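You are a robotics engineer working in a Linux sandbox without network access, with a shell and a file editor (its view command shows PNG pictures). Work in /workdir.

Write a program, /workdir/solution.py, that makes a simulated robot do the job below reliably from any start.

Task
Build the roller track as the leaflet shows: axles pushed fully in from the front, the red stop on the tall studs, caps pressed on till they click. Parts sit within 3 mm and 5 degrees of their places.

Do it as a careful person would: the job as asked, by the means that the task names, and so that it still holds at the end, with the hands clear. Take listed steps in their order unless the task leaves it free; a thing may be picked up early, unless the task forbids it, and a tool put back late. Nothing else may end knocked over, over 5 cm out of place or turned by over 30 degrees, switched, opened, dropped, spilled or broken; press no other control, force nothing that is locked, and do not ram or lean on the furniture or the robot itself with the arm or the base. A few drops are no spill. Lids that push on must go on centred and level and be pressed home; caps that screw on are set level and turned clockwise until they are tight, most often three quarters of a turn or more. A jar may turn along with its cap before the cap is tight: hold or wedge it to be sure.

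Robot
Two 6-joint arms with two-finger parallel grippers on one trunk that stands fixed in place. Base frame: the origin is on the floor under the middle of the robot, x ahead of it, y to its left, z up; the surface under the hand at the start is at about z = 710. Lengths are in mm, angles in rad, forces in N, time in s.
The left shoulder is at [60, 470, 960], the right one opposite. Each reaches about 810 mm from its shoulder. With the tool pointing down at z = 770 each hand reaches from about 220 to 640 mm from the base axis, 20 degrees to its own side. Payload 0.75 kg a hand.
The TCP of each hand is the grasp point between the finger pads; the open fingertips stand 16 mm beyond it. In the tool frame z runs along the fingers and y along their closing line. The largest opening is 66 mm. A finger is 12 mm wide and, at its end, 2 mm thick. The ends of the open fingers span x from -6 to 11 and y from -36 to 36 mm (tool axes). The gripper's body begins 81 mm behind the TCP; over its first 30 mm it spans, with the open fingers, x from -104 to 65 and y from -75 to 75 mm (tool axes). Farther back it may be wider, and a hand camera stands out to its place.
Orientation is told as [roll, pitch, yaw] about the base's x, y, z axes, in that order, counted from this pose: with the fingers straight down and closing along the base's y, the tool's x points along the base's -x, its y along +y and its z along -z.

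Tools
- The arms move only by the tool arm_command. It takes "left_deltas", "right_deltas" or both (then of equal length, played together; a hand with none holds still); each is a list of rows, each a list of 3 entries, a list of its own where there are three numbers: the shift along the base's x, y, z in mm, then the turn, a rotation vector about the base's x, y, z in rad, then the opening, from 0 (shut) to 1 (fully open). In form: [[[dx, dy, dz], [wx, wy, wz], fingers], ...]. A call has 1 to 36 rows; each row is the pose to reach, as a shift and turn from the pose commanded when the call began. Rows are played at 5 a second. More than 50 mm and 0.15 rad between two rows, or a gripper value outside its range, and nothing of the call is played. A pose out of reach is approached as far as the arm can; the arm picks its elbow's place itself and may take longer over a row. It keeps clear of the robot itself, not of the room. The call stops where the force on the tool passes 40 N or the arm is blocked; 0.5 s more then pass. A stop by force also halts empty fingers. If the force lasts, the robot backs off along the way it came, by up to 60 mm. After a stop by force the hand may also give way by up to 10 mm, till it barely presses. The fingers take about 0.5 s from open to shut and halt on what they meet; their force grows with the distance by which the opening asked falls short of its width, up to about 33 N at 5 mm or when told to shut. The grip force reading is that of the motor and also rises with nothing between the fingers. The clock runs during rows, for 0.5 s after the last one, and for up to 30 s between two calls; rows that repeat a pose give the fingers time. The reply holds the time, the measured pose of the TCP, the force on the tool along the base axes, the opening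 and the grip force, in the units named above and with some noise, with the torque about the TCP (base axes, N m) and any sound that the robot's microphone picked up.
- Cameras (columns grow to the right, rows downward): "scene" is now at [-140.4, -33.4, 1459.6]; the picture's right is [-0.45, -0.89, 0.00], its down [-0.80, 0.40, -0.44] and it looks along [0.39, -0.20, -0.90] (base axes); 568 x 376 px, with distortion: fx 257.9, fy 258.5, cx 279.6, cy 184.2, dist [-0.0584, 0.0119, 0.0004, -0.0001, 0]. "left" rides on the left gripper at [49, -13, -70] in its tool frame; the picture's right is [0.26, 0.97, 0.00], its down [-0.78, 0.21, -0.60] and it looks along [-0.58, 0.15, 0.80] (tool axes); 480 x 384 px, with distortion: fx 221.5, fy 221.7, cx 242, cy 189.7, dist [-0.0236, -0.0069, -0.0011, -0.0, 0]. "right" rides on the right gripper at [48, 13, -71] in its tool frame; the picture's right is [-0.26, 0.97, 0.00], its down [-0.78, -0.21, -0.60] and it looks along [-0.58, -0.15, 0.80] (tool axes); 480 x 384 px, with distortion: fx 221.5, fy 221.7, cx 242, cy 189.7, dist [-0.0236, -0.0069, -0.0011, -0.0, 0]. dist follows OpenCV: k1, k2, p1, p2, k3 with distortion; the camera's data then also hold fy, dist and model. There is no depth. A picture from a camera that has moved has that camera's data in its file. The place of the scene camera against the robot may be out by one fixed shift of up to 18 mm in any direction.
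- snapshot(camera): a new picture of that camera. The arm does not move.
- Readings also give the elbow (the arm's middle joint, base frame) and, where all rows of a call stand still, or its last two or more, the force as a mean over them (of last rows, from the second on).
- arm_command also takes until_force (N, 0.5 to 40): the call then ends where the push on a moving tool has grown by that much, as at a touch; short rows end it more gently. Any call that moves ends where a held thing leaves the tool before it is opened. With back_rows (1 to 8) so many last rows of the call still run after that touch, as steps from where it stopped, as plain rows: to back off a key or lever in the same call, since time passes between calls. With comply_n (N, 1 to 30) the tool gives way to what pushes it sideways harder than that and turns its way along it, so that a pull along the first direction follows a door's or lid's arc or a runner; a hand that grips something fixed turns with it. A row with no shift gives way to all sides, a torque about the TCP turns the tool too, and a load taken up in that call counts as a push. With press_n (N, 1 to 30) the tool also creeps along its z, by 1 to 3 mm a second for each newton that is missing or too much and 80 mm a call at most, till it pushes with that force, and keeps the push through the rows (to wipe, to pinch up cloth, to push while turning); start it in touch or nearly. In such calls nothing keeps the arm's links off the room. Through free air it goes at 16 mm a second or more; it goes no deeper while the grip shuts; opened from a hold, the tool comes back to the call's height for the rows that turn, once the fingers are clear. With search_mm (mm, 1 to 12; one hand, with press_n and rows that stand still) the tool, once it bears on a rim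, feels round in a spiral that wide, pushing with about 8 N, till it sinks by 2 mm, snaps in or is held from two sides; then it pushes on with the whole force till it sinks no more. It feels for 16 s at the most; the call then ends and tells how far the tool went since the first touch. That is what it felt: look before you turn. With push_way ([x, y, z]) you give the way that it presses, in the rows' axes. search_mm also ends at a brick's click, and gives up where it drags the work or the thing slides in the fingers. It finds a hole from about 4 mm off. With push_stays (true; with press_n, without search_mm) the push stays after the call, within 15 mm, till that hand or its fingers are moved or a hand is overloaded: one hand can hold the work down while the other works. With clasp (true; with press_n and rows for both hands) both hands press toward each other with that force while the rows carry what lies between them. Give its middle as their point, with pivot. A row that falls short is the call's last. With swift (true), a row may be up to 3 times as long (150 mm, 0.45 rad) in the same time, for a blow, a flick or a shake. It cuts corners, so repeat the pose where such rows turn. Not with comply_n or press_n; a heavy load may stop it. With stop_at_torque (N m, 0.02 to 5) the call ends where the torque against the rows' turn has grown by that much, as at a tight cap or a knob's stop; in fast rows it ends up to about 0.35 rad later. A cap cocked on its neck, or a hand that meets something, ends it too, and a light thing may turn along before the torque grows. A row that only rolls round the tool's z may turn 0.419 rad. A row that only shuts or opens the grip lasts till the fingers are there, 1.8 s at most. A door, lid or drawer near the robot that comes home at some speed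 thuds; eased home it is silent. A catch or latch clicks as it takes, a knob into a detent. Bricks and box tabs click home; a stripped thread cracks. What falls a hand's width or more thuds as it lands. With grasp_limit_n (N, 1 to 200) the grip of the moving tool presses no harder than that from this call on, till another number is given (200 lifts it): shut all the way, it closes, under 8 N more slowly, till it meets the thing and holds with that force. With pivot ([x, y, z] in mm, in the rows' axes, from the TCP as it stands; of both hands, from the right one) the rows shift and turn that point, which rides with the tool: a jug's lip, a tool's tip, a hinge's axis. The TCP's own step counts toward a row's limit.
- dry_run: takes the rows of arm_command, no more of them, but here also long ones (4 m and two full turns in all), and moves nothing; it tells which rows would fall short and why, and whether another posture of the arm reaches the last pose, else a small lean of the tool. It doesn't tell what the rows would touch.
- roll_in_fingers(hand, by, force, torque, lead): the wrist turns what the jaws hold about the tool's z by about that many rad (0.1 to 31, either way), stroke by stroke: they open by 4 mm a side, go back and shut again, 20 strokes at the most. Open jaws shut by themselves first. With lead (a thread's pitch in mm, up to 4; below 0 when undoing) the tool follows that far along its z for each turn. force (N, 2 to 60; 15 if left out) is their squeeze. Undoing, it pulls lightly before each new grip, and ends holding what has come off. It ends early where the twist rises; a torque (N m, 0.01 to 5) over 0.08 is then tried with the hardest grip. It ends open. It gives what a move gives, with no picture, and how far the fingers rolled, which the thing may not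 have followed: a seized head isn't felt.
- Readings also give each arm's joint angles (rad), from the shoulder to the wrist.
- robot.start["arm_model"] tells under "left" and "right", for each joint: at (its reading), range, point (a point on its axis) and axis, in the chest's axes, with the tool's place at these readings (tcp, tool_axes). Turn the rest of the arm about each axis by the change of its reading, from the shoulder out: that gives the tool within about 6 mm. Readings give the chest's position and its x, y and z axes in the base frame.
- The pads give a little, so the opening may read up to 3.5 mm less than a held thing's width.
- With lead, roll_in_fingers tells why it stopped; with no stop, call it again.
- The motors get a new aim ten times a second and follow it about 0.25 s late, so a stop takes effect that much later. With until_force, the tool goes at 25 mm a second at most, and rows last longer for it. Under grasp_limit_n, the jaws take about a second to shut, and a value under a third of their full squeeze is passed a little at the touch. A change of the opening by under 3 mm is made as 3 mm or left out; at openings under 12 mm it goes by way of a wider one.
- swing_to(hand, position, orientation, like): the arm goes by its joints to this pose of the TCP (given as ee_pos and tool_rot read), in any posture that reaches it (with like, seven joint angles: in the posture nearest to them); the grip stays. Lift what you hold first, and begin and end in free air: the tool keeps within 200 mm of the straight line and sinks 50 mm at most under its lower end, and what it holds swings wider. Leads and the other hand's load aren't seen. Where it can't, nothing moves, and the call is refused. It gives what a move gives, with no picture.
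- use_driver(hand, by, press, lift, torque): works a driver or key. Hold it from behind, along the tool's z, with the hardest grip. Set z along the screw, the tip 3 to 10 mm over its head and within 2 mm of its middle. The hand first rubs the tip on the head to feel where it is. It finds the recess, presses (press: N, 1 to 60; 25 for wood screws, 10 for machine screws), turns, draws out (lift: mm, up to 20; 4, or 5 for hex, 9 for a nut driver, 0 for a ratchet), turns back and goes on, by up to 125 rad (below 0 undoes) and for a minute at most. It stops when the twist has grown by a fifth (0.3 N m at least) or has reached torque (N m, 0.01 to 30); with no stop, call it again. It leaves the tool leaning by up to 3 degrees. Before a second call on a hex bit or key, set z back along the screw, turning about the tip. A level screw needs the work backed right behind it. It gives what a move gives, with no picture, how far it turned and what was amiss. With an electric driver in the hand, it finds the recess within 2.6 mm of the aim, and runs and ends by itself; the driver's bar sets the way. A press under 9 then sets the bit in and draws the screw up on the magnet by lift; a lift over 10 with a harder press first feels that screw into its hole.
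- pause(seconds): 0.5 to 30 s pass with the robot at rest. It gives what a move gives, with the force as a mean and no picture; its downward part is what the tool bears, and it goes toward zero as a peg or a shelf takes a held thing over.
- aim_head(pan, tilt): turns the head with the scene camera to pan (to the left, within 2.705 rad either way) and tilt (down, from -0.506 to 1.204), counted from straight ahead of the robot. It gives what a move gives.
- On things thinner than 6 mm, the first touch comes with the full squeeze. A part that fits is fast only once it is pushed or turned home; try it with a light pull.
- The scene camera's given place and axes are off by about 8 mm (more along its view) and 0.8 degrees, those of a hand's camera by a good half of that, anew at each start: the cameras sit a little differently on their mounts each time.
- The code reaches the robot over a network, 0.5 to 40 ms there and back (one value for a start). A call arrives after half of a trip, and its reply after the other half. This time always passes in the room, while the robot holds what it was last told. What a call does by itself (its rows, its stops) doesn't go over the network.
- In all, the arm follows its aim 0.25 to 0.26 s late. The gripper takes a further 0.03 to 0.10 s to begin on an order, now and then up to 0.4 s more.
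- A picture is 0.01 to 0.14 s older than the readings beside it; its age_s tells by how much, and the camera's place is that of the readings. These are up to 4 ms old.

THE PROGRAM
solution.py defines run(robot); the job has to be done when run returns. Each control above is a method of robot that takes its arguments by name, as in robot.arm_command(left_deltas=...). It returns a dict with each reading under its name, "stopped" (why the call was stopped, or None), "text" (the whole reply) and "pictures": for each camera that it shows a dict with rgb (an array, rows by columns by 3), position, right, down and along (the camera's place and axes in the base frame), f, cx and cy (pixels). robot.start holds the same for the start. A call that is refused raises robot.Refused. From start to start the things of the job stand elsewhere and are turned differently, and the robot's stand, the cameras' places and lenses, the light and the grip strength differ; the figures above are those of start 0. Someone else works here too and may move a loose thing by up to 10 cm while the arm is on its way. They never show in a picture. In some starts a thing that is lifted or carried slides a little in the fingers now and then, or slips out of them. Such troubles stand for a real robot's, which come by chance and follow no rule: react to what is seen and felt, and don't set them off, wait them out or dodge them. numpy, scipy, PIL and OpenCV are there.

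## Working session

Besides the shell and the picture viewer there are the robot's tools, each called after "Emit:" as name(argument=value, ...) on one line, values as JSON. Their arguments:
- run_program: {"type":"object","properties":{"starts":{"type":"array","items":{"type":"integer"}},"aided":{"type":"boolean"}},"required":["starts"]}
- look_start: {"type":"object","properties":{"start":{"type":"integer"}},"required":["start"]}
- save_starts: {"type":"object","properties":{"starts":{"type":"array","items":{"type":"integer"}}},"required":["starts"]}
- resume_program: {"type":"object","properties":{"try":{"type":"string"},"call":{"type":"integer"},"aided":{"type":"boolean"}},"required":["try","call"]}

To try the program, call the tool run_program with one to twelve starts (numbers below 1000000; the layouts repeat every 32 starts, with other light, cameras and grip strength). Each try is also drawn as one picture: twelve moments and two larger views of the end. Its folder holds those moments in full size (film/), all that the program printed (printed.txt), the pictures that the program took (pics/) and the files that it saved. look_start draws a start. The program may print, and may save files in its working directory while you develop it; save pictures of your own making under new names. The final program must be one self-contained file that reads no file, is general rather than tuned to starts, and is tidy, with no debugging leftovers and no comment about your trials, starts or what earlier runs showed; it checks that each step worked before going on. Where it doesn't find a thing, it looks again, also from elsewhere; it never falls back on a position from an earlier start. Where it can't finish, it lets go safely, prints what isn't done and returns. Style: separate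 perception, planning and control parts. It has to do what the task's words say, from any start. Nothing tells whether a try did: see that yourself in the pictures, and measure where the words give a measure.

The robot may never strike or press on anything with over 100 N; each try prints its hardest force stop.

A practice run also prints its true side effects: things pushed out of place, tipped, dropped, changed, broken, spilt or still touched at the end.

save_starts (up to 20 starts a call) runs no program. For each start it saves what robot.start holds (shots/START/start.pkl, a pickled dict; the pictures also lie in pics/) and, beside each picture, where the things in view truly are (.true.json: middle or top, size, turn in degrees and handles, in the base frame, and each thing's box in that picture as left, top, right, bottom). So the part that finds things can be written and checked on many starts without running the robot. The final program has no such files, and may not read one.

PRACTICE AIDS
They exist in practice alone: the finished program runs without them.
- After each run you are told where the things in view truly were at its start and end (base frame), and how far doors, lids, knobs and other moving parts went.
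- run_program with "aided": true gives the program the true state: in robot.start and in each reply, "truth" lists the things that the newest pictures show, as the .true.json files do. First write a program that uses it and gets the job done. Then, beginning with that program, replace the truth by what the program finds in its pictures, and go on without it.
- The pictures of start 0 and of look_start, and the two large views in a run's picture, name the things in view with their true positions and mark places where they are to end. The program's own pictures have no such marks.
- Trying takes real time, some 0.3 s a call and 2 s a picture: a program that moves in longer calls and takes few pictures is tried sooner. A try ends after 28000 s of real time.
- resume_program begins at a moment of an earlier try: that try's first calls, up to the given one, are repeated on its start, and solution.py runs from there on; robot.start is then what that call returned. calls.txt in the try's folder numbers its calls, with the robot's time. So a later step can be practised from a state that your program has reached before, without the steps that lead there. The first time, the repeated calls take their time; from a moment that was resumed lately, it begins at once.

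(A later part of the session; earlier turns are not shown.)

```bash
cd /workdir && cat src/k_robot.py src/j_arm.py
```

```text
from j_arm import *


class Worker:
    """Both arms and the cameras together: going places, looking, taking hold and letting go."""

    def __init__(self, robot):
        self.robot, self.scene = robot, Scene(robot)
        self.arms = [Arm(robot, self.scene, hand) for hand in self.scene.hands]

    def arm_of(self, hand):
        return self.arms[self.scene.hands.index(hand)]

    def other(self, arm):
        return self.arms[1 - self.arms.index(arm)]

    def skin(self, arm):
        part = self.scene.load(arm.hand)
        held = [] if part is None else [apply(part.local, part.kind.skin)]
        return np.vstack([hand_skin(arm.hand.opening)] + held)

    def space(self, arm):
        return Space(self.scene, arm.hand, arm_entries(self.other(arm).hand))

    def rest_posture(self, arm):
        return arm.hand.chain.solve(pose((330, 340 if arm is self.arms[0] else -420, 1010), np.diag([-1.0, 1, -1])))

    def try_travel(self, arm, goal):
        """Goes to a posture by a clear way, if there is one."""
        space, skin = self.space(arm), self.skin(arm)
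        corners = space.clearance(goal, skin, 1) > 0 and (space.route(goal, skin, 15) or space.route(goal, skin, 5))
        if not corners:
            return False
        postures = []
        for a, b in zip([arm.hand.q] + corners, corners):
            if np.abs(a - b).max() > 1e-6:
                line = space.between(a, b, 25, 0.085)
                share = np.arange(1, len(line) + 1) / len(line)
                postures += [a + (b - a) * s for s in share * share * (3 - 2 * share)]
        if postures:
            arm.follow(postures)
        if not arm.synced:
            arm.swing(arm.aim)
        return True

    def travel(self, arm, goal):
        """Goes to a posture, sending the other arm to its rest if that is in the way."""
        if goal is not None and not self.try_travel(arm, goal):
            self.try_travel(self.other(arm), self.rest_posture(self.other(arm)))
            goal = goal if self.try_travel(arm, goal) else None
        if goal is None:
            raise Trouble("no clear way was found")

    def make_room(self, arm, tools):
        """Sends the other arm to its rest if it is in the way of the hand at any of these poses."""
        other, skin = self.other(arm), self.skin(arm)
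        obstacles = Obstacles(arm_entries(other.hand))
        if any(obstacles.clearance(apply(tool, skin), 5) < 5 for tool in tools):
            self.try_travel(other, self.rest_posture(other))

    def open_hand(self, arm):
        if arm.opening < WIDEST:
            arm.grip(WIDEST)

    def back_off(self, arm):
        """Draws an empty hand back from whatever it is close to, and opens it."""
        hand = arm.hand
        if self.scene.load(hand) is None:
            for _ in range(3):
                if self.space(arm).clearance(hand.q, hand_skin(WIDEST), 8) < 8:
                    back = -18 * hand.local[:3, 2]
                    tools = [shifted(hand.local, way) for way in (back + 6 * Z, back * Z + 6 * Z, back - 8 * X)]
                    arm.move(next((tool for tool in tools if hand.posture(tool) is not None), hand.local), 10, False)
            self.open_hand(arm)

    def survey(self):
        """Finds the kit and its parts, and how each arm and camera really stands."""
        scene = self.scene
        shots = [[Picture(hand.lens, hand.camera)] for hand in scene.hands]
        for arm, pictures in zip(self.arms, shots):
            arm.swing(self.rest_posture(arm))
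            pictures.append(scene.shoot(arm.hand))
        for pan in (None, -0.4, 0, -0.8, 0.4):
            if pan is not None:
                self.robot.aim_head(pan=pan, tilt=1.0)
            if scene.overview():
                break
        else:
            raise Trouble("the kit was not found")
        for arm, pictures, side in zip(self.arms, shots, (1, -1)):
            hand, known = arm.hand, False
            for target, distance in (((-50, 90), 330), ((-40, 230), 260), ((-60, 60), 250)):
                space = self.space(arm)
                options = views(space, np.array([target[0], target[1] * side, 0]), (distance, distance + 60), (50, 65))
                if not any(space.clearance(q, self.skin(arm), 50) >= 50 and self.try_travel(arm, q) for _, q in options):
                    continue
                if known:
                    scene.look([hand], (10, 6, 4, 3, 2))
                else:
                    scene.pictures = [scene.shoot(hand)]
                    pictures += scene.pictures
                    known = scene.mount_camera(hand, pictures) and scene.register(hand, pictures[-1], 0.65)
                if known:
                    scene.audit()
                    scene.take_stock((ROLLER, RAIL, STOP, CAP), scene.pictures)
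                    scene.check_saddles(scene.pictures)
            if not known:
                raise Trouble(f"the {hand.side} camera did not find the kit")
            self.travel(arm, self.rest_posture(arm))
        for kind in KINDS:
            self.search(kind)

    def view(self, target, distances, across=0 * X):
        """Looks at a place from above, with whichever empty hand does that best; tells whether one could."""
        options = [(cost, arm, q) for arm in self.arms if self.scene.load(arm.hand) is None
                   for cost, q in views(self.space(arm), np.asarray(target, float), distances, (50, 70), across)]
        for _, arm, q in sorted(options, key=lambda option: option[0])[:60]:
            if Space(self.scene, arm.hand).clearance(q, hand_skin(WIDEST), 45) >= 45:
                self.open_hand(arm)
                self.make_room(arm, [arm.hand.place(q)])
                if self.try_travel(arm, q):
                    self.scene.look([arm.hand], (10, 6, 4, 3, 2))
                    self.scene.audit()
                    return True
        return False

    def search(self, kind):
        """Looks over the board from one place after another, till no part of this kind is missing."""
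        scene = self.scene
        last = scene.last_seen.get(kind.name, np.eye(4))[:3, 3] * (1, 1, 0)
        places = sorted(product((-150, 40), (-280, -100, 100, 280), (0,)), key=lambda place: norm(place - last))
        for place, distance in [(last, 290)] + [(place, 240) for place in places]:
            if scene.missing(kind) and self.view(place, (distance, distance + 50, distance + 100)):
                pictures = scene.album()
                if kind.name in scene.last_seen and (guess := scene.seek(kind, pictures)):
                    for across in guess.world[:3, :2].T:
                        pictures += scene.album() if self.view(guess.world[:3, 3], (200, 250, 300), across) else []
                scene.take_stock((kind,), pictures)

    def verify(self, part):
        """Takes a close look at a part, and forgets it if it isn't to be found there."""
        part.cov, part.built = part.cov + spread(2, 2), False
        if self.view(part.world[:3, 3], (170, 210, 260, 320)) and part in self.scene.parts and self.scene.missed(part):
            if not self.scene.relocate(part, spread(6, 8)):
                self.scene.lose(part)

    def follow_up(self, part, planned):
        """Makes sure that a part to be taken is still about where it was when that was planned."""
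        print("target", part.kind.name, "%d/%.2f" % self.scene.fit.support([part]), gap(part.world, planned)[:3])  # dev
        doubt = part.sliding(6) if part.parent else spread((8, 8, 1), (1, 1, 8))
        if not self.scene.seen(part) and not self.scene.relocate(part, doubt):
            if part.parent is None:
                self.scene.lose(part)
            raise Trouble(f"the {part.kind.name} is no longer where it was")
        if np.abs(part.keys - apply(planned, part.kind.keys)).max() > (18 if part.parent else 9):
            raise Trouble(f"the {part.kind.name} has moved")

    def close_in(self, arm, part, grip, width):
        """Brings the open hand by sight from before a part to a pose in its frame, and shuts it on this width."""
        hands, planned = [arm.hand] + [part.parent] * bool(part.parent), part.world
        self.scene.look(hands, (8, 5, 3, 2))
        self.follow_up(part, planned)
        arm.move(part.world @ grip @ pose(-28 * Z))
        self.scene.look(hands)
        self.follow_up(part, planned)
        arm.opening = width + REACH_PLAY
        for back, speed in ((6, 10), (0, 6)):
            arm.move(part.world @ grip @ pose(-back * Z), speed)
            self.scene.look(hands)
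            print("close", "%d/%.2f" % self.scene.fit.support([part]), gap(arm.hand.local, part.world @ grip)[:3])  # dev
        arm.grip(0)
        if abs(arm.hand.opening - width + 1) > 4:
            arm.grip(width + REACH_PLAY)
            arm.move(arm.hand.local @ pose(-30 * Z), 10, False)
            if part.parent is None:
                self.scene.lose(part)
            raise Trouble(f"the fingers missed the {part.kind.name}")

    def pick(self, part, transfer, way_out):
        arm, relative = self.arm_of(transfer.hand), inv(part.world) @ transfer.picked
        tool = transfer.picked @ transfer.grip
        self.open_hand(arm)
        self.make_room(arm, [tool, tool @ pose(-30 * Z)])
        self.travel(arm, arm.hand.posture(tool @ pose(-55 * Z)))
        part.cov = part.cov + spread((1.5, 1.5, 0.2), (0.2, 0.2, 1))
        self.close_in(arm, part, relative @ transfer.grip, part.kind.width)
        part.attach(arm.hand, part.world @ relative)
        lifted = shifted(arm.hand.local, way_out)
        arm.move(lifted, 10, False)
        if (lifted - arm.hand.local)[:3, 3] @ unit(way_out) > 9:
            arm.move(shifted(lifted, -way_out), 10, False)
            self.release(arm)
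            raise Trouble(f"the {part.kind.name} is held fast")
        self.look_at_load(arm, [arm.hand], (8, 5, 3, 2), 1.5)
        return arm

    def hand_over(self, giver, seat):
        """Passes a toppled bar to the other hand, which then holds it a quarter turn nearer to upright."""
        part, taker = self.scene.load(giver.hand), self.other(giver)
        kind, grip = part.kind, inv(part.local)
        plan = plan_hand_over(self.scene, part, giver.hand, grip, takings(self.scene, part, taker.hand, seat))
        if plan is None:
            return None
        print("hand over", giver.hand.side, round(plan.cost, 1), plan.air[:3, 3], plan.air[:3, 1] * 100, grip[:3, 3], plan.grip[:3, 3])  # dev
        self.make_room(giver, [plan.air @ grip])
        self.travel(giver, giver.hand.posture(plan.air @ grip))
        self.look_at_load(giver, [giver.hand], (8, 5, 3, 2), 1.5)
        self.open_hand(taker)
        tool = part.world @ plan.turn @ plan.grip
        if (q := taker.hand.posture(tool @ pose(-STAND_OFF * Z))) is None or not self.try_travel(taker, q):
            raise Trouble(f"no clear way to the {kind.name} was found")
        taker.move(tool @ pose(-55 * Z))
        self.close_in(taker, part, plan.turn @ plan.grip, kind.righted.width)
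        part.become(kind.righted, part.local @ plan.turn)
        part.attach(taker.hand, part.world)
        giver.grip(kind.width + RELEASE_PLAY)
        giver.move(giver.hand.local @ pose(-30 * Z), 10)
        giver.opening = WIDEST
        giver.move(giver.hand.local @ pose((30 - STAND_OFF) * Z))
        self.look_at_load(taker, self.scene.hands, (8, 5, 3, 2), 1.5)
        return taker

    def look_at_load(self, arm, hands, windows=(5, 3, 2), sliding=0.5):
        """Looks, and seeks the held part anew if it isn't where the fingers had it."""
        part = self.scene.load(arm.hand)
        self.scene.look(hands, windows, sliding)
        if self.scene.missed(part) and not part.firm:
            self.scene.relocate(part, part.sliding(6))

    def watch(self, arm, goal, elevations=ANY_HEIGHT):
        """Brings the other hand's camera to where it sees the held part best on its way to the goal."""
        part, watcher, hand = self.scene.load(arm.hand), self.other(arm), arm.hand
        entries, now = arm_entries(hand), hand.q
        hand.set(arm.line(goal @ inv(part.local), [1])[0], hand.opening)
        entries += arm_entries(hand)
        hand.set(now, hand.opening)
        self.open_hand(watcher)
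        options = plan_view(self.scene, Space(self.scene, watcher.hand, entries), part, [hand], elevations)
        return any(self.try_travel(watcher, q) for q in options)

    def examine(self, arm, t):
        """Shows the held part, near a pose, to the other hand's camera from two ways, to learn how it is held."""
        part = self.scene.load(arm.hand)
        q = plan_showing(Space(self.scene, arm.hand), self.other(arm).hand, part, t)
        if q is not None:
            self.make_room(arm, [arm.hand.place(q)])
            self.travel(arm, q)
        part.square()
        part.cov = part.sliding(2) + part.about_pads(spread(0.4, 0.4))
        for elevations in (FROM_THE_SIDE, FROM_ABOVE):
            if self.watch(arm, part.world, elevations):
                self.look_at_load(arm, self.scene.hands, (8, 5, 3, 2), 0.2)
                print("examined", "%d/%.2f" % self.scene.fit.support([part], self.scene.pictures[1 - self.arms.index(arm)]), self.other(arm).hand.camera.world[:3, 3] - part.keys[0], apply(part.local, part.kind.keys[0]))  # dev
        part.firm = self.scene.seen(part)

    def let_down(self, arm):
        """Lowers the held part onto whatever lies under it, and lets go."""
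        space, skin, tool = self.space(arm), self.skin(arm), arm.hand.local
        while (q := space.posture(shifted(tool, -3 * Z))) is not None and space.clearance(q, skin, 2) > 0:
            tool = shifted(tool, -3 * Z)
        arm.move(tool, 8, False)
        self.release(arm)

    def release(self, arm, fall=0, bore=None):
        """Lets go of the held part, which may then slide down by so much, or only along the x of a bore's pose."""
        part, doubt = self.scene.load(arm.hand), spread((4, 4, 4 + fall / 2), 5)
        arm.grip(part.kind.width + RELEASE_PLAY)
        part.detach()
        part.local = shifted(part.local, -fall * Z)
        if bore is not None:
            part.local = bore @ pose(apply(inv(bore), part.local[:3, 3]) * X)
            part.cov, doubt = spread((2, 0.4, 0.4), 0.2), spread((6, 0.6, 0.6), 0.3)
        arm.move(arm.hand.local @ pose(-30 * Z), 10)
        self.open_hand(arm)
        self.scene.look(self.scene.hands)
        if self.scene.missed(part) or fall > 4:
            self.scene.relocate(part, doubt)
from i_plan import *


class Arm:
    """Drives one hand. Its joints rest short of their aims, by their sag and friction; the aims make up for that."""

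    STIFFNESS = np.array([500, 265, 370, 100, 170, 100])

    def __init__(self, robot, scene, hand):
        self.robot, self.scene, self.hand = robot, scene, hand
        self.aim, self.opening, self.synced = hand.q.copy(), WIDEST, False
        self.way, self.bias = np.ones(6), np.zeros((2, 6))
        self.reply, self.clicks = robot.start, 0

    @property
    def force(self):
        """The force with which the tool presses, in the kit's axes."""
        return -self.hand.stand[:3, :3] @ self.reply[self.hand.side + "_contact_force"]

    def lead(self, q, way):
        """How far the aims lie from the joints when these have just moved the given ways (1 or -1)."""
        loads = self.hand.chain.loads(q)
        sag = loads * [0, 3.5, 1.8, 8, 8, 0] + [0, 0.5, 0, 0, 0, 0]
        friction = np.array([2.3, 4 + 2.2 * abs(loads[1]), 5, 3.5, 3.5, 3.5])
        return (way * friction - sag) / 1000 + np.where(way > 0, *self.bias)

    def take(self, reply, aim):
        """Notes the reply to a command that was to end at this aim."""
        self.reply, self.aim = reply, aim
        heard = [line for line in reply["text"].splitlines() if line.startswith("heard")]
        self.clicks += any("snap" in line or "click" in line for line in heard)
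        if reply["stopped"]:
            self.aim, self.synced = np.array(reply[self.hand.side + "_joint angles"])[JOINTS], False
            self.scene.jolt(2)
        self.scene.read(reply)
        if reply["stopped"]:
            raise Trouble(f"the {self.hand.side} arm was stopped: {reply['stopped']}")

    def swing(self, q):
        """Sets the aim outright, in free air."""
        tool = self.hand.chain.pose(q)
        angles = Rotation.from_matrix(tool[:3, :3] * (-1, 1, -1)).as_euler("xyz")
        self.synced = True
        self.take(self.robot.swing_to(hand=self.hand.side, position=tool[:3, 3].tolist(), orientation=angles.tolist(),
                                      like=np.insert(q, 2, 0).tolist()), q)

    def play(self, aims):
        """Sends the joints' aims, one for each row unless they lie far apart."""
        fine, aims = [], list(np.clip(aims, *(self.hand.chain.limits + (0.004, -0.004)).T))
        for before, aim in zip([self.aim] + aims, aims):
            step = gap(self.hand.chain.pose(aim), self.hand.chain.pose(before))
            fine += list(np.linspace(before, aim, int(max(norm(step[:3]) / 44, norm(step[3:]) / 0.135)) + 2)[1:])
        for at in range(0, len(fine), 36):
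            start, chunk = self.hand.chain.pose(self.aim), fine[at:at + 36]
            steps = [gap(self.hand.chain.pose(aim), start).tolist() for aim in chunk]
            rows = [[step[:3], step[3:], self.opening / WIDEST] for step in steps]
            self.take(self.robot.arm_command(**{self.hand.side + "_deltas": rows}), chunk[-1])

    def follow(self, postures, free=True):
        """Moves through postures, one for each row. In free air, how far they are missed is learnt."""
        aims, before = [], self.hand.q
        for q in postures:
            moving = np.abs(q - before) > 0.0012
            self.way, before = np.where(moving, np.sign(q - before), self.way), np.where(moving, q, before)
            aims.append(q + self.lead(q, self.way))
        self.play(aims)
        if free and self.synced:
            miss = np.clip(postures[-1] - self.hand.q, -0.01, 0.01)
            self.bias += miss * np.where([self.way > 0, self.way < 0], 0.25, 0.12)

    def line(self, tool, shares):
        """The postures at these shares of the straight way to a pose."""
        step = gap(tool, self.hand.local)
        postures = [self.hand.posture(nudged(self.hand.local, step * share)) for share in shares]
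        if any(q is None for q in postures) or np.abs(np.diff([self.hand.q] + postures, axis=0)).max() > 1:
            raise Trouble("a place is out of reach")
        return np.array(postures)

    def move(self, tool, speed=20, free=True):
        """Moves the tool straight to a pose, by so many mm a row at the most."""
        step = gap(tool, self.hand.local)
        count = int(max(norm(step[:3]) / speed, norm(step[3:]) / (0.005 * speed))) + 1
        self.follow(self.line(tool, np.arange(1, count + 1) / count), free)

    def sway(self, way, mouth):
        """Two joint steps that move the points at a mouth by 1 mm across the way. They spare the sticky shoulder."""
        hand, across = self.hand, np.linalg.svd([way])[2][1:].T
        jacobian = np.kron(np.eye(2), hand.stand[:3, :3]) @ hand.chain.jacobian(hand.q)
        rows = [(np.eye(3) - 0.7 * np.outer(way, way)) @ (jacobian[:3] + np.cross(jacobian[3:].T, lever).T)
                for lever in np.array(mouth.points + mouth.pivots) - hand.local[:3, 3]]
        wanted = np.vstack([across] * len(mouth.points) + [0 * across] * (len(mouth.pivots) + 2))
        return np.linalg.lstsq(np.vstack(rows + [np.diag([25, 3000, 25, 15, 15, 15])]), wanted, rcond=None)[0].T

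    def feel(self, tool, way, mouth, radius):
        """Moves the tool slowly to a pose, circling on the way, so that what it holds slips off the rim of a mouth."""
        rows = np.arange(1, 37)
        angles, radii = rows * np.pi / 3, radius * np.interp(rows, (6, 12, 30, 33), (0, 1, 1, 0))
        circles = (radii * [np.cos(angles), np.sin(angles)]).T @ self.sway(way, mouth)
        shares = np.interp(rows, (0, 3, 8, 30, 36), (0, 0.25, 0.42, 0.65, 1))
        self.follow(self.line(tool, shares) + circles, False)

    def grip(self, opening):
        self.opening = float(np.clip(opening, 0, WIDEST))
        self.play([self.aim])

    def push(self, tool, force):
        """Aims at a pose and beyond it, so far that the tool would press there with this force."""
        q = self.line(tool, [1])[0]
        give = self.hand.chain.jacobian(q)[:3].T @ (force @ self.hand.stand[:3, :3]) / 1000 / self.STIFFNESS
        self.way = np.where(give > 0, 1.0, -1.0)
        self.play(list(np.linspace(self.aim, q + give + self.lead(q, np.clip(give / 0.004, -1, 1)), 4)[1:]))

    def bear(self, tool, way, limit):
        """Presses ever harder along the way, and not across it, till a click, the limit, or the pose is well passed."""
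        tool = shifted(self.hand.local, way * ((tool - self.hand.local)[:3, 3] @ way))
        asked, clicks = np.zeros(3), self.clicks
        for count in range(16):
            felt = self.force @ way
            beyond = (self.hand.local - tool)[:3, 3] @ way
            print("   bear", asked, self.force, round(beyond, 1), self.clicks - clicks)  # dev
            if self.clicks > clicks or beyond > 4 or count and felt >= limit:
                break
            asked += way * np.clip(limit - felt, 2, 6) - (0.4 if count else 0) * (self.force - felt * way)
            self.push(tool, asked)
```

```bash
cd /workdir && cat src/g_scene.py
```

```text
from f_hand import *

TABLE_HEIGHT = 710
SIDES = ("left", "right")


class Trouble(Exception):
    """A step that can't be done."""


class Part(Frame):
    """A part of the kit. Its parent is the hand that holds it; once it is firm, its pose in that hand is kept."""

    def __init__(self, kind, local, cov):
        super().__init__(local, cov, None, kind.solids)
        self.kind, self.built, self.firm, self.origin = kind, False, False, local

    def become(self, kind, local):
        """Takes a bar to be of another of its kinds."""
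        self.kind, self.solids, self.local = kind, kind.solids, local

    @property
    def keys(self):
        return apply(self.world, self.kind.keys)

    def about_pads(self, cov):
        """The covariance of a held part's pose, given that of its point between the pads."""
        lever = np.eye(6)
        lever[:3, 3:] = np.cross(self.local[:3, 3] - (FINGER_X, 0, 10), np.eye(3))
        return lever @ cov @ lever.T

    def sliding(self, mm):
        """How a held part may have moved between the pads."""
        return self.about_pads(spread((mm, 0.1, mm), (0.15, 1.4 * mm, 0.15)))

    def square(self):
        """Centres a held part between the pads, and turns it flat to them."""
        t = self.local
        across, grip = t[:3, :3] @ self.kind.closing, min(apply(t, self.kind.grips), key=norm)
        turn = rot(np.cross(across, Y * np.sign(across[1])))
        self.local = pose(grip * (1, 0, 1) + turn @ (t[:3, 3] - grip), turn @ t[:3, :3])

    def attach(self, hand, picked):
        """Notes that the hand has shut on the part."""
        self.origin = self.world if self.parent is None else None
        self.local, self.parent = inv(hand.world) @ picked, hand
        self.square()
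        self.cov = self.about_pads(spread((1, 0.5, 1), (1, 2, 1)))

    def detach(self):
        self.local, self.parent, self.cov, self.firm = self.world, None, spread(1.5, 1.5), False

    def overlaps(self, other):
        """Whether so much of this part would be inside the other that they can't both be there."""
        core = apply(inv(other.world) @ self.world, np.vstack([solid.shell(-3) for solid in self.kind.filled]))
        return np.mean(np.min([solid.clearance(core) for solid in other.kind.filled], axis=0) < 0) > 0.1


def level_poses(places, yaws):
    """A level pose for each of the places at each of the yaws."""
    poses = np.tile(np.eye(4), (len(places), len(yaws), 1, 1))
    poses[:, :, :3, :3], poses[:, :, :3, 3] = turns(2, np.array(yaws)), np.array(places)[:, None]
    return poses.reshape(-1, 4, 4)


@cache
def part_marks(kind):
    """The colours of a part inside its outline, and not just outside it."""
    return Marks(*((solid.shell(outward), solid.colour, weight / len(kind.filled))
                   for solid in kind.filled for outward, weight in ((-2.5, 1), (5, -0.5))))


def lying_poses(kind, maps, level, count=400):
    """Poses in which a part would lie at this level under the patches of its colour that the maps show."""
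    middle, colour, places = apply(kind.rest, kind.solids[0].centre), NAMES.index(kind.solids[0].colour), []
    for colour_map in maps:
        pixels = np.argwhere(colour_map.maps[..., colour] > 0.2)[:, ::-1]
        eye, rays = colour_map.picture.eye, colour_map.picture.rays(pixels)
        rays = rays[rays[:, 2] < -0.1]
        places.append(eye + rays * (level + middle[2] - eye[2]) / rays[:, 2:] - middle[2] * Z)
    places = np.vstack(places)
    floor = PLATE if level == PLATE_TOP else BOARD
    over = ((places > floor.low) & (places < floor.high))[:, :2].all(1)
    places = places[(over == (level >= 0)) & (np.abs(places[:, :2] - (-60, 0)) < (200, 450)).all(1)]
    places = places[np.unique(places[:, :2] // min(kind.width / 3 + 1, 11), axis=0, return_index=True)[1]]
    yaws = np.arange(-np.pi / 2, np.pi * (1.5 if kind is AXLE else 0.5), min(kind.width, 30) / kind.length)
    return level_poses(places[::len(places) // count + 1], yaws) @ shifted(kind.rest, -middle * (1, 1, 0))


def finger_marks(hand):
    """The colour of the fingers inside their outline, as the hand's own camera sees it, and not outside it."""
    groups = []
    for finger in hand.fingers:
        wedge = finger.solids[0]
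        seen, crease = wedge.outline(apply(inv(finger.world), hand.camera.world[:3, 3]))
        seen = seen[~crease & (wedge.points[seen, 2] > -15)]
        groups += [(apply(finger.world, wedge.points[seen] - 1.5 * sign * wedge.outward[seen]), "finger", sign)
                   for sign in (1, -1)]
    return Marks(*groups)


def kit_marks(placed):
    """The colours of the board, of the base plate and of the parts placed as (kind, pose)."""
    plate = np.array([(x, y, PLATE_TOP) for x in (-54, -40, 0, 54) for y in np.linspace(-152, 152, 12)])
    groups = [(plate, "plate", 0.25)]
    groups += [(apply(t, kind.solids[0].shell(-3)[::2]), kind.solids[0].colour, kind.length / 2000)
               for kind, t in placed]
    board = np.array([(x, y, 0) for x in np.linspace(-195, 110, 9) for y in np.linspace(-340, 340, 19)])
    taken = cKDTree(np.vstack([points[:, :2] for points, _, _ in groups]))
    return Marks(*groups, (board[taken.query(board[:, :2])[0] > 22], "board", 0.4))


class Scene:
    """What is known of the kit, its parts and the hands, kept up to date by pictures."""

    def __init__(self, robot):
        self.robot, self.parts = robot, []
        self.kit, self.room = (Frame(np.eye(4), solids=solids) for solids in (kit_solids(), room_solids()))
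        self.hands = [Hand(side, robot.start) for side in SIDES]
        self.fit, self.pictures, self.last_seen = None, [], {}
        self.random, self.setbacks = np.random.default_rng(0), 0

    @property
    def bodies(self):
        return [self.kit, self.room] + self.parts + [body for hand in self.hands for body in hand.bodies]

    def partner(self, hand):
        return self.hands[1 - self.hands.index(hand)]

    def whim(self):
        """A cost drawn by chance, so that a step that has failed is planned differently."""
        return self.random.uniform(0, 3 * min(self.setbacks, 3))

    def loose(self, kind):
        return [part for part in self.parts if part.kind.proper is kind and not part.built]

    def built(self, kind):
        return [part for part in self.parts if part.kind is kind and part.built]

    def shoot(self, hand):
        return Picture(self.robot.snapshot(camera=hand.side)["pictures"][hand.side], hand.camera, hand.gain)

    def album(self):
        """The last look's pictures, to be used along with later ones."""
        return [picture.kept([body for hand in self.hands for body in hand.bodies]) for picture in self.pictures]

    def mount_camera(self, hand, pictures):
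        """Finds how the hand's camera sits from the outline of its open fingers."""
        marks, eye = finger_marks(hand), hand.camera.world[:3, 3]
        maps = [ColourMap(picture, [], marks.colours, 2) for picture in pictures]
        turn, along, fits = np.kron(np.eye(2), hand.local[:3, :3]), np.r_[hand.camera.local[:3, 2], 0, 0, 0], []
        across = hand.camera.cov - 0.95 * hand.camera.cov[0, 0] * np.outer(along, along)
        for depth in np.outer(np.linspace(-12, 12, 7), along):
            step, _ = best_step(lambda steps: marks.score(maps, moved(marks.points, -(steps + depth) @ turn.T, eye)), across)
            fits.append(Fit(pictures, hand.fingers, hand.fingers, [hand.camera], (8, 5, 3, 2, 2), {hand.camera: step + depth}))
            fits[-1].undo()
        best = max(fits, key=lambda fit: fit.support(hand.fingers)[1])
        self.fit = best  # dev
        if best.support(hand.fingers)[1] < 0.65:
            return False
        hand.camera.nudge(best.total)
        return True

    def overview(self):
        """Seeks the kit in a picture from the head; if it is there, notes where it and its big parts are."""
        data = self.robot.snapshot(camera="scene")["pictures"]["scene"]
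        eye = Frame(camera_pose(data), spread((20, 20, 15), (0.8, 0.8, 2)))
        picture, marks = Picture(data, eye), kit_marks([(ROLLER, runner) for runner in RUNNERS])
        places = [(x, y, TABLE_HEIGHT - TABLE_TOP) for x in range(300, 700, 16) for y in range(-500, 500, 16)]
        kit, _ = marks.best_pose([ColourMap(picture, [], marks.colours, 1.5, 1.8)],
                                 level_poses(places, np.arange(-42, 43, 6) * DEG), spread(10, (0.5, 0.5, 3)))
        eye.local, self.parts = inv(kit) @ eye.local, []
        picture.balance([self.kit])
        self.fit = Fit([picture], [self.kit, self.room], [self.kit], [eye], (5, 3, 2))
        if self.fit.support([self.kit])[1] < 0.4:
            return False
        kit = camera_pose(data) @ inv(eye.local)
        kit = pose(np.r_[kit[:2, 3], TABLE_HEIGHT - TABLE_TOP], rot(rotvec(kit[:3, :3]) * Z))
        for hand in self.hands:
            hand.base = inv(kit)
            hand.set(hand.q, hand.opening)
        self.take_stock((ROLLER, RAIL, STOP), [picture])
        return len(self.parts) >= 4

    def missing(self, kind):
        return sum(part.kind.proper is kind for part in self.parts) < kind.count

    def seek(self, kind, pictures):
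        """The best match by colour for a part that lies where no known body does; None if there is none.

        One that has been lost may have dropped straight down, have toppled over, or lie aslant on something.
        """
        maps = [ColourMap(picture, self.bodies, part_marks(kind).colours) for picture in pictures]
        last, level = self.last_seen.get(kind.name), spread((4, 4, 0.2), (0.2, 0.2, 3))
        aslant = spread((6, 12, 8), (5, 25, 3)) if kind.twin else spread(6, 10)
        guesses, found = [], []
        for form in [kind] if last is None else kind.outlines:
            guesses.append((form, np.vstack([lying_poses(form, maps, z) for z in (0, TABLE_TOP)]), level, 1))
            if last is not None:
                guesses.append((form, lying_poses(form, maps, PLATE_TOP), level, 1))
                guesses += [(form, lying_poses(form, maps, z, 100), aslant, 0.8) for z in (-4, 8, 26, 50)]
        if last is not None:
            drops = np.array([shifted(last, -drop * Z) for drop in range(0, int(max(last[2, 3], 1)), 3)])
            guesses.append((kind, drops, spread(3, 3), 0.9))
        for form, poses, cov, odds in guesses:
            t, score = part_marks(form).best_pose(maps, poses, cov, 5 if odds == 1 else 9) if len(poses) else (None, 0)
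            if score * odds > 0.3:
                part = Part(form, t, in_axes(t, cov))
                fit = Fit(pictures, self.bodies + [part], [part], [part], (4, 3, 2) if odds == 1 else (6, 4, 3, 2))
                found.append((odds * score * (fit.support([part])[1] + 0.1), part))
                print("seek", form.name, form.width, part.world[:3, 3], rotvec(part.world[:3, :3]) / DEG, round(score, 2), "%d/%.2f" % fit.support([part]), odds)  # dev
                if odds == 1:
                    fit.undo()
        return max(found, key=lambda entry: entry[0], default=(0, None))[1]

    def confirm(self, new, pictures):
        """Fits parts that were added on a guess, and takes back those whose outlines the pictures don't show."""
        for part in new:
            if part.kind.twin and part.kind.name in self.last_seen:
                self.reconsider(part, pictures)
        if new:
            fit = Fit(pictures, self.bodies, new, new, (4, 3, 2))
            fit.accept()
            for part in new:
                part.cov = part.cov + spread((2, 2, 0.2), (0.2, 0.2, 1))
                expected, share = fit.support([part])
                print(part.kind.name, part.world[:3, 3], expected, round(share, 2))  # dev
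                earlier = [other for other in self.parts[:self.parts.index(part)] if other.kind.name == part.kind.name]
                if any(map(part.overlaps, earlier)) or expected < (30 if part.kind is AXLE else 8) or share < 0.45:
                    self.parts.remove(part)

    def choose(self, part, options, cov, pictures, windows):
        """Makes a bar that one of the (kind, pose, bonus) options whose outline, and holes above all, fit best."""
        fitted = []
        for kind, local, bonus in options:
            part.become(kind, local)
            part.cov = in_axes(local, cov)
            fit = Fit(pictures, self.bodies, [part], [part], windows)
            (expected, share), holes = (fit.support([part], None, name) for name in (kind.solids[0].colour, "hole"))
            fitted.append((expected * (share - 0.75 + bonus) + 2 * np.prod(holes), kind, part.local))
        print("choose", [(round(o[0]), round(o[1].width), round(o[2][1, 3]), round(np.arcsin(o[2][2, 0]) / DEG)) for o in sorted(fitted, key=lambda o: -o[0])[:5]])  # dev
        part.become(*max(fitted, key=lambda entry: entry[0])[1:])

    def reconsider(self, part, pictures):
        """Settles how far a bar is rolled over, then which of the twins it is and where its ends are."""
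        along, kind = part.local[:3, 1], part.kind.proper
        level = pose(part.local[:3, 3], basis(np.cross(along, Z), along))
        rolled = [(form, level @ pose(r=rot(roll * DEG * Y)), 0.1 * (roll == 0))
                  for form in kind.outlines for roll in either_way(15, 30, 45)]
        self.choose(part, rolled, spread(4, (2, 6, 2)), pictures, (6, 4, 3, 2))
        shifted_twins = [(form, part.local @ pose(shift * Y) @ turn, 0.02 * (form is kind))
                         for form, turn in ((part.kind, np.eye(4)), (part.kind.twin, HALF_TURN))
                         for shift in either_way(*np.arange(6, kind.length / 7, 6))]
        self.choose(part, shifted_twins, spread(2, 1), pictures, (3, 2))

    def take_stock(self, kinds, pictures):
        """Adds the parts of these kinds that are missing so far, where colours and outlines show them."""
        known = len(self.parts)
        for kind in kinds:
            while self.missing(kind) and (part := self.seek(kind, pictures)):
                self.parts.append(part)
        self.confirm(self.parts[known:], pictures)

    def vacant(self, kind, poses):
        """Those of the poses at which a part of this kind would be clear of the loose parts and of its like."""
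        others = [apply(part.world, part.kind.skin) for part in self.parts
                  if part.parent is None and (not part.built or part.kind is kind)]
        taken = cKDTree(np.vstack(others + [1e4 * Z]))
        return [t for t in poses if taken.query(apply(t, kind.skin))[0].min() > 8]

    def check_saddles(self, pictures):
        """Adds the axles that lie in their saddles."""
        new = [Part(AXLE, t, spread((2, 1, 0.5), 0.5)) for t in self.vacant(AXLE, SADDLES)]
        self.parts += new
        self.confirm(new, pictures)

    def register(self, hand, picture, needed):
        """Finds a hand's pose, however roughly it is known, from its picture; tells if that shows enough outlines."""
        standing, derivative = self.standing, hand.freedom()[1]
        marks = kit_marks([(part.kind, part.world) for part in standing[1:]])
        screens = [body for body in self.bodies if body not in standing + [self.room]]
        maps, cov = [ColourMap(picture, screens, marks.colours, 3, 1.8)], derivative @ hand.cov @ derivative.T

        def fit_from(step, windows):
            hand.nudge(step)
            picture.balance(self.bodies)
            hand.nudge(-step)
            return Fit([picture], self.bodies, standing, [hand] + standing[1:], windows, {hand: step})

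        best = None
        for caution in (0.01, 1, 0.003, 0.03, 0):
            def score(steps):
                doubt = (steps.T * np.linalg.solve(cov, steps.T)).sum(0)
                return marks.score(maps, moved(marks.points, -steps, hand.local[:3, 3])) - caution * doubt

            step = hand.cov @ derivative.T @ np.linalg.solve(cov, best_step(score, cov, 1000, 7)[0])
            fit = fit_from(step, (12, 9, 6, 4, 3, 2))
            fit.undo()
            print("  register", caution, "%d/%.2f" % fit.support(standing), derivative @ fit.total[fit.slices[0]])  # dev
            if fit.support(standing)[1] > needed:
                needed, best = fit.support(standing)[1], fit.total[fit.slices[0]]
                if needed > 0.85:
                    break
        if best is not None:
            self.fit = fit_from(best, (6, 4, 3, 2))
            self.fit.accept()
            hand.gain = picture.gain
        return best is not None

    @property
    def standing(self):
        return [self.kit] + [part for part in self.parts if part.parent is None]

    @property
    def traced(self):
        return [self.kit] + self.parts + [finger for hand in self.hands for finger in hand.fingers]

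    def look(self, hands, windows=(5, 3, 2), sliding=0.5):
        """Takes a picture from each of these hands and fits all that they show; held parts may have slid so far."""
        self.pictures = [self.shoot(hand) for hand in hands]
        parts = [part for part in self.parts if not part.firm]
        for part in parts:
            part.cov = part.cov + (spread(0.05, 0.03) if part.parent is None else part.sliding(sliding))
        for hand in self.hands:
            hand.cov[hand.WANDER, hand.WANDER] += spread(0.2, 0.05)
        self.jolt(0.05)
        fit = Fit(self.pictures, self.bodies, self.traced, self.hands + parts, windows)
        supports = [fit.support(self.standing, picture) for picture in self.pictures]
        if any(expected > 120 and share < 0.5 for expected, share in supports):
            fit.undo()
            for hand, picture, (expected, share) in zip(hands, self.pictures, supports):
                if expected > 120 and share < 0.5:
                    self.reorient(hand, picture, max(share + 0.15, 0.55))
            fit = Fit(self.pictures, self.bodies, self.traced, self.hands + parts, windows)
        self.fit = fit
        self.fit.accept([part for part in parts if self.fit.support([part])[1] < 0.3])

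    def reorient(self, hand, picture, needed):
        """Finds a hand anew whose picture doesn't suit the model, as after the board has been pushed."""
        known, hand.cov = hand.cov, hand.cov + 0.3 * hand.prior
        if self.register(hand, picture, needed):
            self.jolt(5)
        else:
            hand.cov = known

    def jolt(self, mm):
        """Allows for the board having slid on the table by about so much."""
        for hand in self.hands:
            hand.cov[hand.STAND, hand.STAND] += spread((mm, mm, 0), (0, 0, mm / 5))

    def seen(self, part):
        """Whether the last look showed the part's outline where it is thought to be."""
        expected, share = self.fit.support([part])
        return expected >= 8 and share >= 0.4

    def missed(self, part):
        """Whether the last look should have shown the part's outline, and didn't."""
        return self.fit.support([part])[0] >= 8 and not self.seen(part)

    def relocate(self, part, cov):
        """Seeks a part in the last look's pictures, within cov of where it was thought to be; tells if it was found."""
        marks, (expected, share) = part_marks(part.kind), self.fit.support([part])
        others = [body for body in self.bodies if body is not part]
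        maps = [ColourMap(picture, others, marks.colours, 1.5) for picture in self.pictures]
        turn = np.kron(np.eye(2), part.parent.world[:3, :3] if part.parent else np.eye(3))
        points, known = apply(part.world, marks.points), part.cov
        step, score = best_step(lambda steps: marks.score(maps, moved(points, steps @ turn.T, part.world[:3, 3])), cov)
        part.cov = cov
        fit = Fit(self.pictures, self.bodies, [part], [part], (8, 5, 3, 2), {part: step})
        count, better = fit.support([part])
        print("relocate", part.kind.name, expected, round(share, 2), "->", count, round(better, 2), "score", round(score, 2), fit.total[:3], fit.total[3:] / DEG)  # dev
        if better >= max(0.45, share + 0.1) and count * better >= 15:
            fit.accept()
            return True
        fit.undo()
        part.cov = known
        return False

    def audit(self):
        """Seeks anew, or forgets, the loose parts that the last look should have shown clearly, and didn't."""
        for part in self.standing[1:]:
            expected, share = self.fit.support([part])
            if not part.built and expected >= 30 and share < (0.15 if part.kind is AXLE else 0.35):
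                if not self.relocate(part, spread((10, 10, 1), (1, 1, 10))):
                    self.lose(part)

    def load(self, hand):
        return next((part for part in self.parts if part.parent is hand), None)

    def lose(self, part):
        """Forgets a part that isn't where it was thought to be."""
        self.parts.remove(part)
        self.last_seen[part.kind.name] = part.world

    def read(self, reply):
        """Takes in the robot's readings. Fingers that have shut all the way have lost what they held."""
        for hand in self.hands:
            hand.read(reply)
        for part in [part for part in self.parts if part.parent and part.parent.opening < 2]:
            self.lose(part)
            raise Trouble(f"the {part.kind.name} slipped out of the fingers")

    def doubt(self, part, hands):
        """By how many mm pictures from these hands would leave the keys of a part in doubt."""
        estimates = self.hands + [part]
        information = block_diag(*(np.linalg.inv(hand.cov + 0.3 * hand.prior) for hand in self.hands),
                                 np.linalg.inv(spread(2, 2)))
        for hand in hands:
            edges = Edges(Picture(hand.lens, hand.camera), self.bodies, self.traced)
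            jacobian = edges.linearised(estimates)
            information += jacobian.T @ (jacobian * edges.weights()[:, None])
        keys = part.keys
        jacobian = slopes(keys.repeat(3, 0), np.tile(np.eye(3), (len(keys), 1)), [part], np.zeros(keys.size, int),
                          self.kit, estimates)
        return np.sqrt(np.trace(jacobian @ np.linalg.solve(information, jacobian.T)) / len(keys))
```

```bash
cd /workdir && cat dev/bench.py dev/harness.py tmp/lg.sh; cat tmp/ed.py
```

```text
"""Scene from the truth of a layout, for planning tests."""
from offline import *
class Still:
    def __init__(s,n): s.start=pickle.load(open('/workdir/shots/%d/start.pkl'%n,'rb'))
def layout(n,seed=None):
    d=json.load(open('/workdir/shots/%d/pics/000_scene.true.json'%n))['things']
    a=np.array([t['centre'] for t in d if 'axle' in t['name']]);c=np.r_[a[:,0].min()+114,a[:,1].max()+214.5,722]
    job=Job(Still(n));s=job.scene
    for arm in job.arms:
        h=arm.hand;h.base=inv(pose(c))
        if seed is not None: h.errors=np.random.default_rng(seed+len(h.side)).multivariate_normal(h.errors,np.where(np.arange(27)[:,None]<6,0.05,0.7)*h.prior)
        h.set(job.rest_posture(arm),66)
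    for t in d:
        for k in (RAIL,STOP):
            if k.name in t['name']: s.parts.append(Part(k,pose((np.array(t['centre'])-c)*(1,1,0),rot(Z*(t['yaw']%180-90)*DEG))@k.rest,spread(1,1)))
    s.parts+=[Part(ROLLER,t,spread(1,1)) for t in RUNNERS]+[Part(AXLE,t,spread(1,1)) for t in SADDLES]
    s.parts+=[Part(CAP,pose((x,y,8.5)),spread(1,1)) for x,y in ((80,176),(80,224),(80,272),(80,320))]
    return job,c
def describe(tr):
    if not tr.hand: return '--'
    z=tr.grip[:3,2];tool=tr.picked@tr.grip
    return '%s%.0f'%(tr.hand.side[0],tr.cost)
def build(job,upto):
    s=job.scene
    todo=[(RAIL,pose((x,0,33))) for x in (48,-48)]+[(ROLLER,pose((0,y,41.7))) for y in SLOTS]+[(AXLE,pose((-3.6,y,42))) for y in SLOTS]+[(STOP,pose((0,-STUD_Y,65),rot(Z*np.pi/2)))]
    for k,t in todo[:upto]: p=s.loose(k)[-1];p.local=t;p.built=True
def nearest(space,q,skin):
    pts=np.vstack([apply(space.hand.place(q),skin),forearm_skin(space.hand,q)]);best=(99,)
    for solid,to,m in space.obstacles.entries:
        c=solid.clearance(apply(to,pts))-m;k=c.argmin()
        if c[k]<best[0]: best=(round(c[k],1),solid.colour,apply(inv(space.hand.place(q)),pts[k]).round(),pts[k].round())
    return best
"""Dev wrapper: logs every call, overlays of every fit, checkpoints."""
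import os;os.environ['OPENBLAS_NUM_THREADS']='1'
import sys,pickle,time,os,io,traceback,builtins,json
sys.path[:0]=['/workdir/src','/workdir/dev']
import numpy as np,cv2
import g_scene,d_vision,viz,j_arm
from g_scene import *
np.set_printoptions(precision=1,suppress=True,linewidth=220)
LOG=open('log.txt','w',buffering=1);CALLS=[];STATE=dict(n=0,t=0,truth=None,draw=True,job=None);CPU0=time.process_time()
def say(*a): builtins._print('%4d %6.1f'%(STATE['n'],STATE['t']),*a,file=LOG)
if not hasattr(builtins,'_print'): builtins._print=builtins.print
for m in list(sys.modules.values()):
    if getattr(m,'__file__',None) and '/workdir/src' in m.__file__: m.print=say
def kind_id(k):
    import c_model
    return next(n for n,v in vars(c_model).items() if v is k)
class Spy:
    def __init__(s,robot): s.robot=robot;s.start=robot.start;s.Refused=robot.Refused;STATE['t']=robot.start.get('time',0)
    def __getattr__(s,name):
        f=getattr(s.robot,name)
        def call(**k):
            r=f(**k);STATE['n']+=1
            if 'time' in r: STATE['t']=r['time']
            if 'truth' in r: STATE['truth']=r['truth']
            if name=='snapshot': STATE['shots']=STATE.get('shots',0)+1
            if name!='snapshot':
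                CALLS.append((STATE['n'],name,k,{a:b for a,b in r.items() if a not in('pictures','truth')}))
                if r.get('stopped'): say('STOPPED',name,r['stopped'])
            for l in r.get('text','').split('\n'):
                if l and not l.startswith(('time','left_','right_','left joints','right joints','chest','head pan')) and (name!='snapshot' or 'heard' in l): say('TEXT',name,l[:200])
            return r
        return call
def show(scene,tag=''):
    if not STATE['draw'] or scene.fit is None: return
    os.makedirs('fit',exist_ok=True)
    ims=[viz.draw(e,1.5,text='%d %s'%(STATE['n'],tag)) for e in scene.fit.edges]
    if ims: viz.montage(ims,len(ims),'fit/%04d.jpg'%STATE['n'])
def wrap(cls,name,after):
    f=getattr(cls,name)
    def g(s,*a,**k):
        t=time.process_time();r=f(s,*a,**k);after(s,r,time.process_time()-t,*a,**k);return r
    setattr(cls,name,g)
def d6(v): return np.r_[v[:3],v[3:]/DEG]
def after_look(s,r,dt,hands,*a,**k):
    show(s,'look');f=s.fit
    out=['%s %s'%(h.side[0],d6(h.freedom()[1]@f.total[f.slices[f.estimates.index(h)]])) for h in hands if h in f.estimates]
    out+=['%s %s %d/%.2f'%(p.kind.name,d6(f.total[f.slices[f.estimates.index(p)]]),*f.support([p])) for p in s.parts if p.parent and p in f.estimates]
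    say('look %.2fs'%dt,'kit %d/%.2f'%f.support([s.kit]+s.parts),*out)
def versus(s):
    T=STATE['truth'];T=T['things'] if isinstance(T,dict) else T
    if not T: return
    for t in T:
        if 'rail' in t['name'] and abs(t['centre'][2]-755)<2:
            R=STATE.setdefault('rails',{});R[round(t['centre'][0]/30)]=t['centre']
    R=list(STATE.get('rails',{}).values())
    for p in s.parts:
        if p.parent and R:
            front=min(R);mine=min(s.built(RAIL),key=lambda r:r.world[0,3]).world[:3,3];o=np.array(front)-mine
            c=[t for t in T if p.kind.name in t['name']]
            if c:
                t=min(c,key=lambda t:norm(np.array(t['centre'])-o-p.world[:3,3]));ax=p.world[:3,0]
                say('TRUTH true-est',np.array(t['centre'])-o-p.world[:3,3],'yaw',t['yaw'],'tilt',t['tilt'],'z',np.array(t['foot_top_z'])-o[2],'est yaw %.1f pitch %.1f z %.1f'%(np.degrees(np.arctan2(ax[1],ax[0])),np.degrees(np.arcsin(ax[2])),p.world[2,3]))
wrap(Scene,'look',after_look)
wrap(Scene,'look',lambda s,*a,**k:versus(s))
LOOKS=open('looks.pkl','wb') if not os.environ.get('OFFLINE') else None
def _pre(f):
    def g(s,hands,windows=(5,3,2),sliding=0.5):
        if LOOKS:
            f32=lambda a:np.asarray(a,np.float32)
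            pickle.dump(dict(n=STATE['n']+len(hands),shot=STATE.get('shots',0),sides=[h.side for h in hands],windows=windows,sliding=sliding,
              parts=[(kind_id(p.kind).lower(),p.local,p.cov,p.parent and p.parent.side,p.built) for p in s.parts],
              hands=[(h.errors,h.cov,h.q,h.opening,h.base,h.camera.local,h.gain) for h in s.hands]),LOOKS);LOOKS.flush()
        return f(s,hands,windows,sliding)
    return g
Scene.look=_pre(Scene.look)
wrap(Scene,'register',lambda s,r,dt,h,*a:(show(s,'register'),say('register',h.side,r,d6(h.freedom()[1]@h.errors),'%.1fs'%dt)))
wrap(Scene,'overview',lambda s,r,dt:(show(s,'overview'),say('overview',r,inv(s.hands[0].base)[:3,3],len(s.parts),'%.1fs'%dt)))
wrap(Scene,'mount_camera',lambda s,r,dt,h,p:say('mount',h.side,r,h.camera.local[:3,3],'%.1fs'%dt))
MOVES=[]
wrap(Scene,'relocate',lambda s,r,dt,*a:None)
def after_follow(s,r,dt,postures,*a,**k):
    h=s.hand;MOVES.append((STATE['n'],h.side,postures[-1],h.q,s.aim,s.way,s.bias.copy(),h.chain.loads(h.q)))
    say('  move',h.side[0],len(postures),'miss',d6(gap(h.local,h.place(postures[-1]))),'q',(h.q-postures[-1])*1e3,'F',s.reply[h.side+'_contact_force'],'w',h.opening)
wrap(j_arm.Arm,'follow',after_follow)
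class Pick(pickle.Pickler):
    def persistent_id(s,o):
        import c_model
        if isinstance(o,Spy): return 'robot'
        if isinstance(o,c_model.Kind): return 'kind:'+kind_id(o)
        if isinstance(o,(d_vision.Fit,d_vision.Picture,Solid)): return 'none'
def save(job,tag):
    os.makedirs('ck',exist_ok=True);Pick(open('ck/%04d.pkl'%STATE['n'],'wb')).dump((job,STATE['n']));say('== checkpoint',tag,'cpu %.0f'%(time.process_time()-CPU0))
def load(path,robot):
    import c_model
    class Un(pickle.Unpickler):
        def persistent_load(s,i): return robot if i=='robot' else None if i=='none' else getattr(c_model,i[5:])
    job,STATE['n']=Un(open(path,'rb')).load();job.scene.pictures=[]
    if not hasattr(job.scene,'last_seen'): job.scene.last_seen={}
    if not hasattr(job,'clicks_before'): job.clicks_before={}
    for a in job.arms:
        if not hasattr(a,'clicks'): a.clicks=0
    for p in job.scene.parts: p.solids=p.kind.solids;p.firm=getattr(p,'firm',False)
    job.scene.kit.solids,job.scene.room.solids=kit_solids(),room_solids()
    for h in job.scene.hands:
        h.solids=hand_solids()+[camera_solid()]
        for f,s in zip(h.fingers,(-1,1)): f.solids=finger_solids(s)
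    return job
def main(robot,f):
    for m in list(sys.modules.values()):
        if getattr(m,'__file__',None) and '/workdir/src' in m.__file__: m.print=say
    pickle.dump({k:v for k,v in robot.start.items() if k!='truth'},open('start.pkl','wb'))
    try: f(Spy(robot))
    except Exception: say(traceback.format_exc());builtins._print(traceback.format_exc().splitlines()[-1][:200])
    else: builtins._print(' '*1500)

try:
    import ctypes,glob
        lib=ctypes.CDLL(f)
        for n in('openblas_set_num_threads','openblas_set_num_threads64_','scipy_openblas_set_num_threads','scipy_openblas_set_num_threads64_'):
            if hasattr(lib,n): getattr(lib,n)(1)
except Exception as e: say('threads',e)
def find_checkpoint(robot):
    t=robot.start['time']
    for d in sorted(glob.glob('/workdir/runs/*/ck/index.txt'),reverse=True):
        for l in open(d):
            n,tt,k,q=l.split()
            if abs(float(tt)-t)<60 and q==str(robot.start.get('right_joint angles')).replace(' ','')+str(robot.start.get('left_joint angles')).replace(' ',''): return os.path.dirname(d)+'/%04d.pkl'%int(n),int(k)
def steps(robot,Job,first=None,last=99):
    k0=0
    if robot.start.get('time',1)>0: path,k0=find_checkpoint(robot);w=load(path,robot);say('resumed',path)
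    else: w=Job(robot)
    todo=[(kind,step,a,c) for _,kind,step,turns in w.stages() for c,a in enumerate(turns)]
    for k,(kind,step,a,c) in enumerate(todo):
        if k0<=k<=last and (first is None or k==0 or k in first):
            say('=== step',k,step.__name__,np.array(a))
            if reason:=w.persist(step,*a):
                say('FAILED',k,reason);builtins._print('FAILED',k,reason[:80])
                if k==0 or kind and len(w.scene.built(kind))<=c: break
            r=robot.pause(seconds=0.5);w.scene.read(r);save(w,'%s; resume call %d'%(step.__name__,STATE['n']))
            open('ck/index.txt','a').write('%d %f %d %s\n'%(STATE['n'],r['time'],k+1,(str(r['right_joint angles'])+str(r['left_joint angles'])).replace(' ','')))
    say('=== retire',w.persist(w.retire))
    return w
#!/bin/bash
# lg.sh run from to
awk -v a=$2 -v b=$3 '$1+0>=a && $1+0<=b && $1 ~ /^[0-9]+$/' runs/$1/log.txt | grep -v TEXT | sed 's/ q \[[^]]*\]//; s/  */ /g; s/\[ /[/g; s/look [0-9.]*s/look/' | cut -c1-${4:-170}
def sub(f,a,b,n=1):
    f='/workdir/src/'+f.removesuffix('.py')+'.py' if '/' not in f else f
    s=open(f).read();assert a in s,(f,a);open(f,'w').write(s.replace(a,b,n))
def between(f,a,b,new):
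    f='/workdir/src/'+f.removesuffix('.py')+'.py' if '/' not in f else f
    s=open(f).read();i=s.index(a);j=s.index(b,i) if b else len(s);open(f,'w').write(s[:i]+new+s[j:])
```

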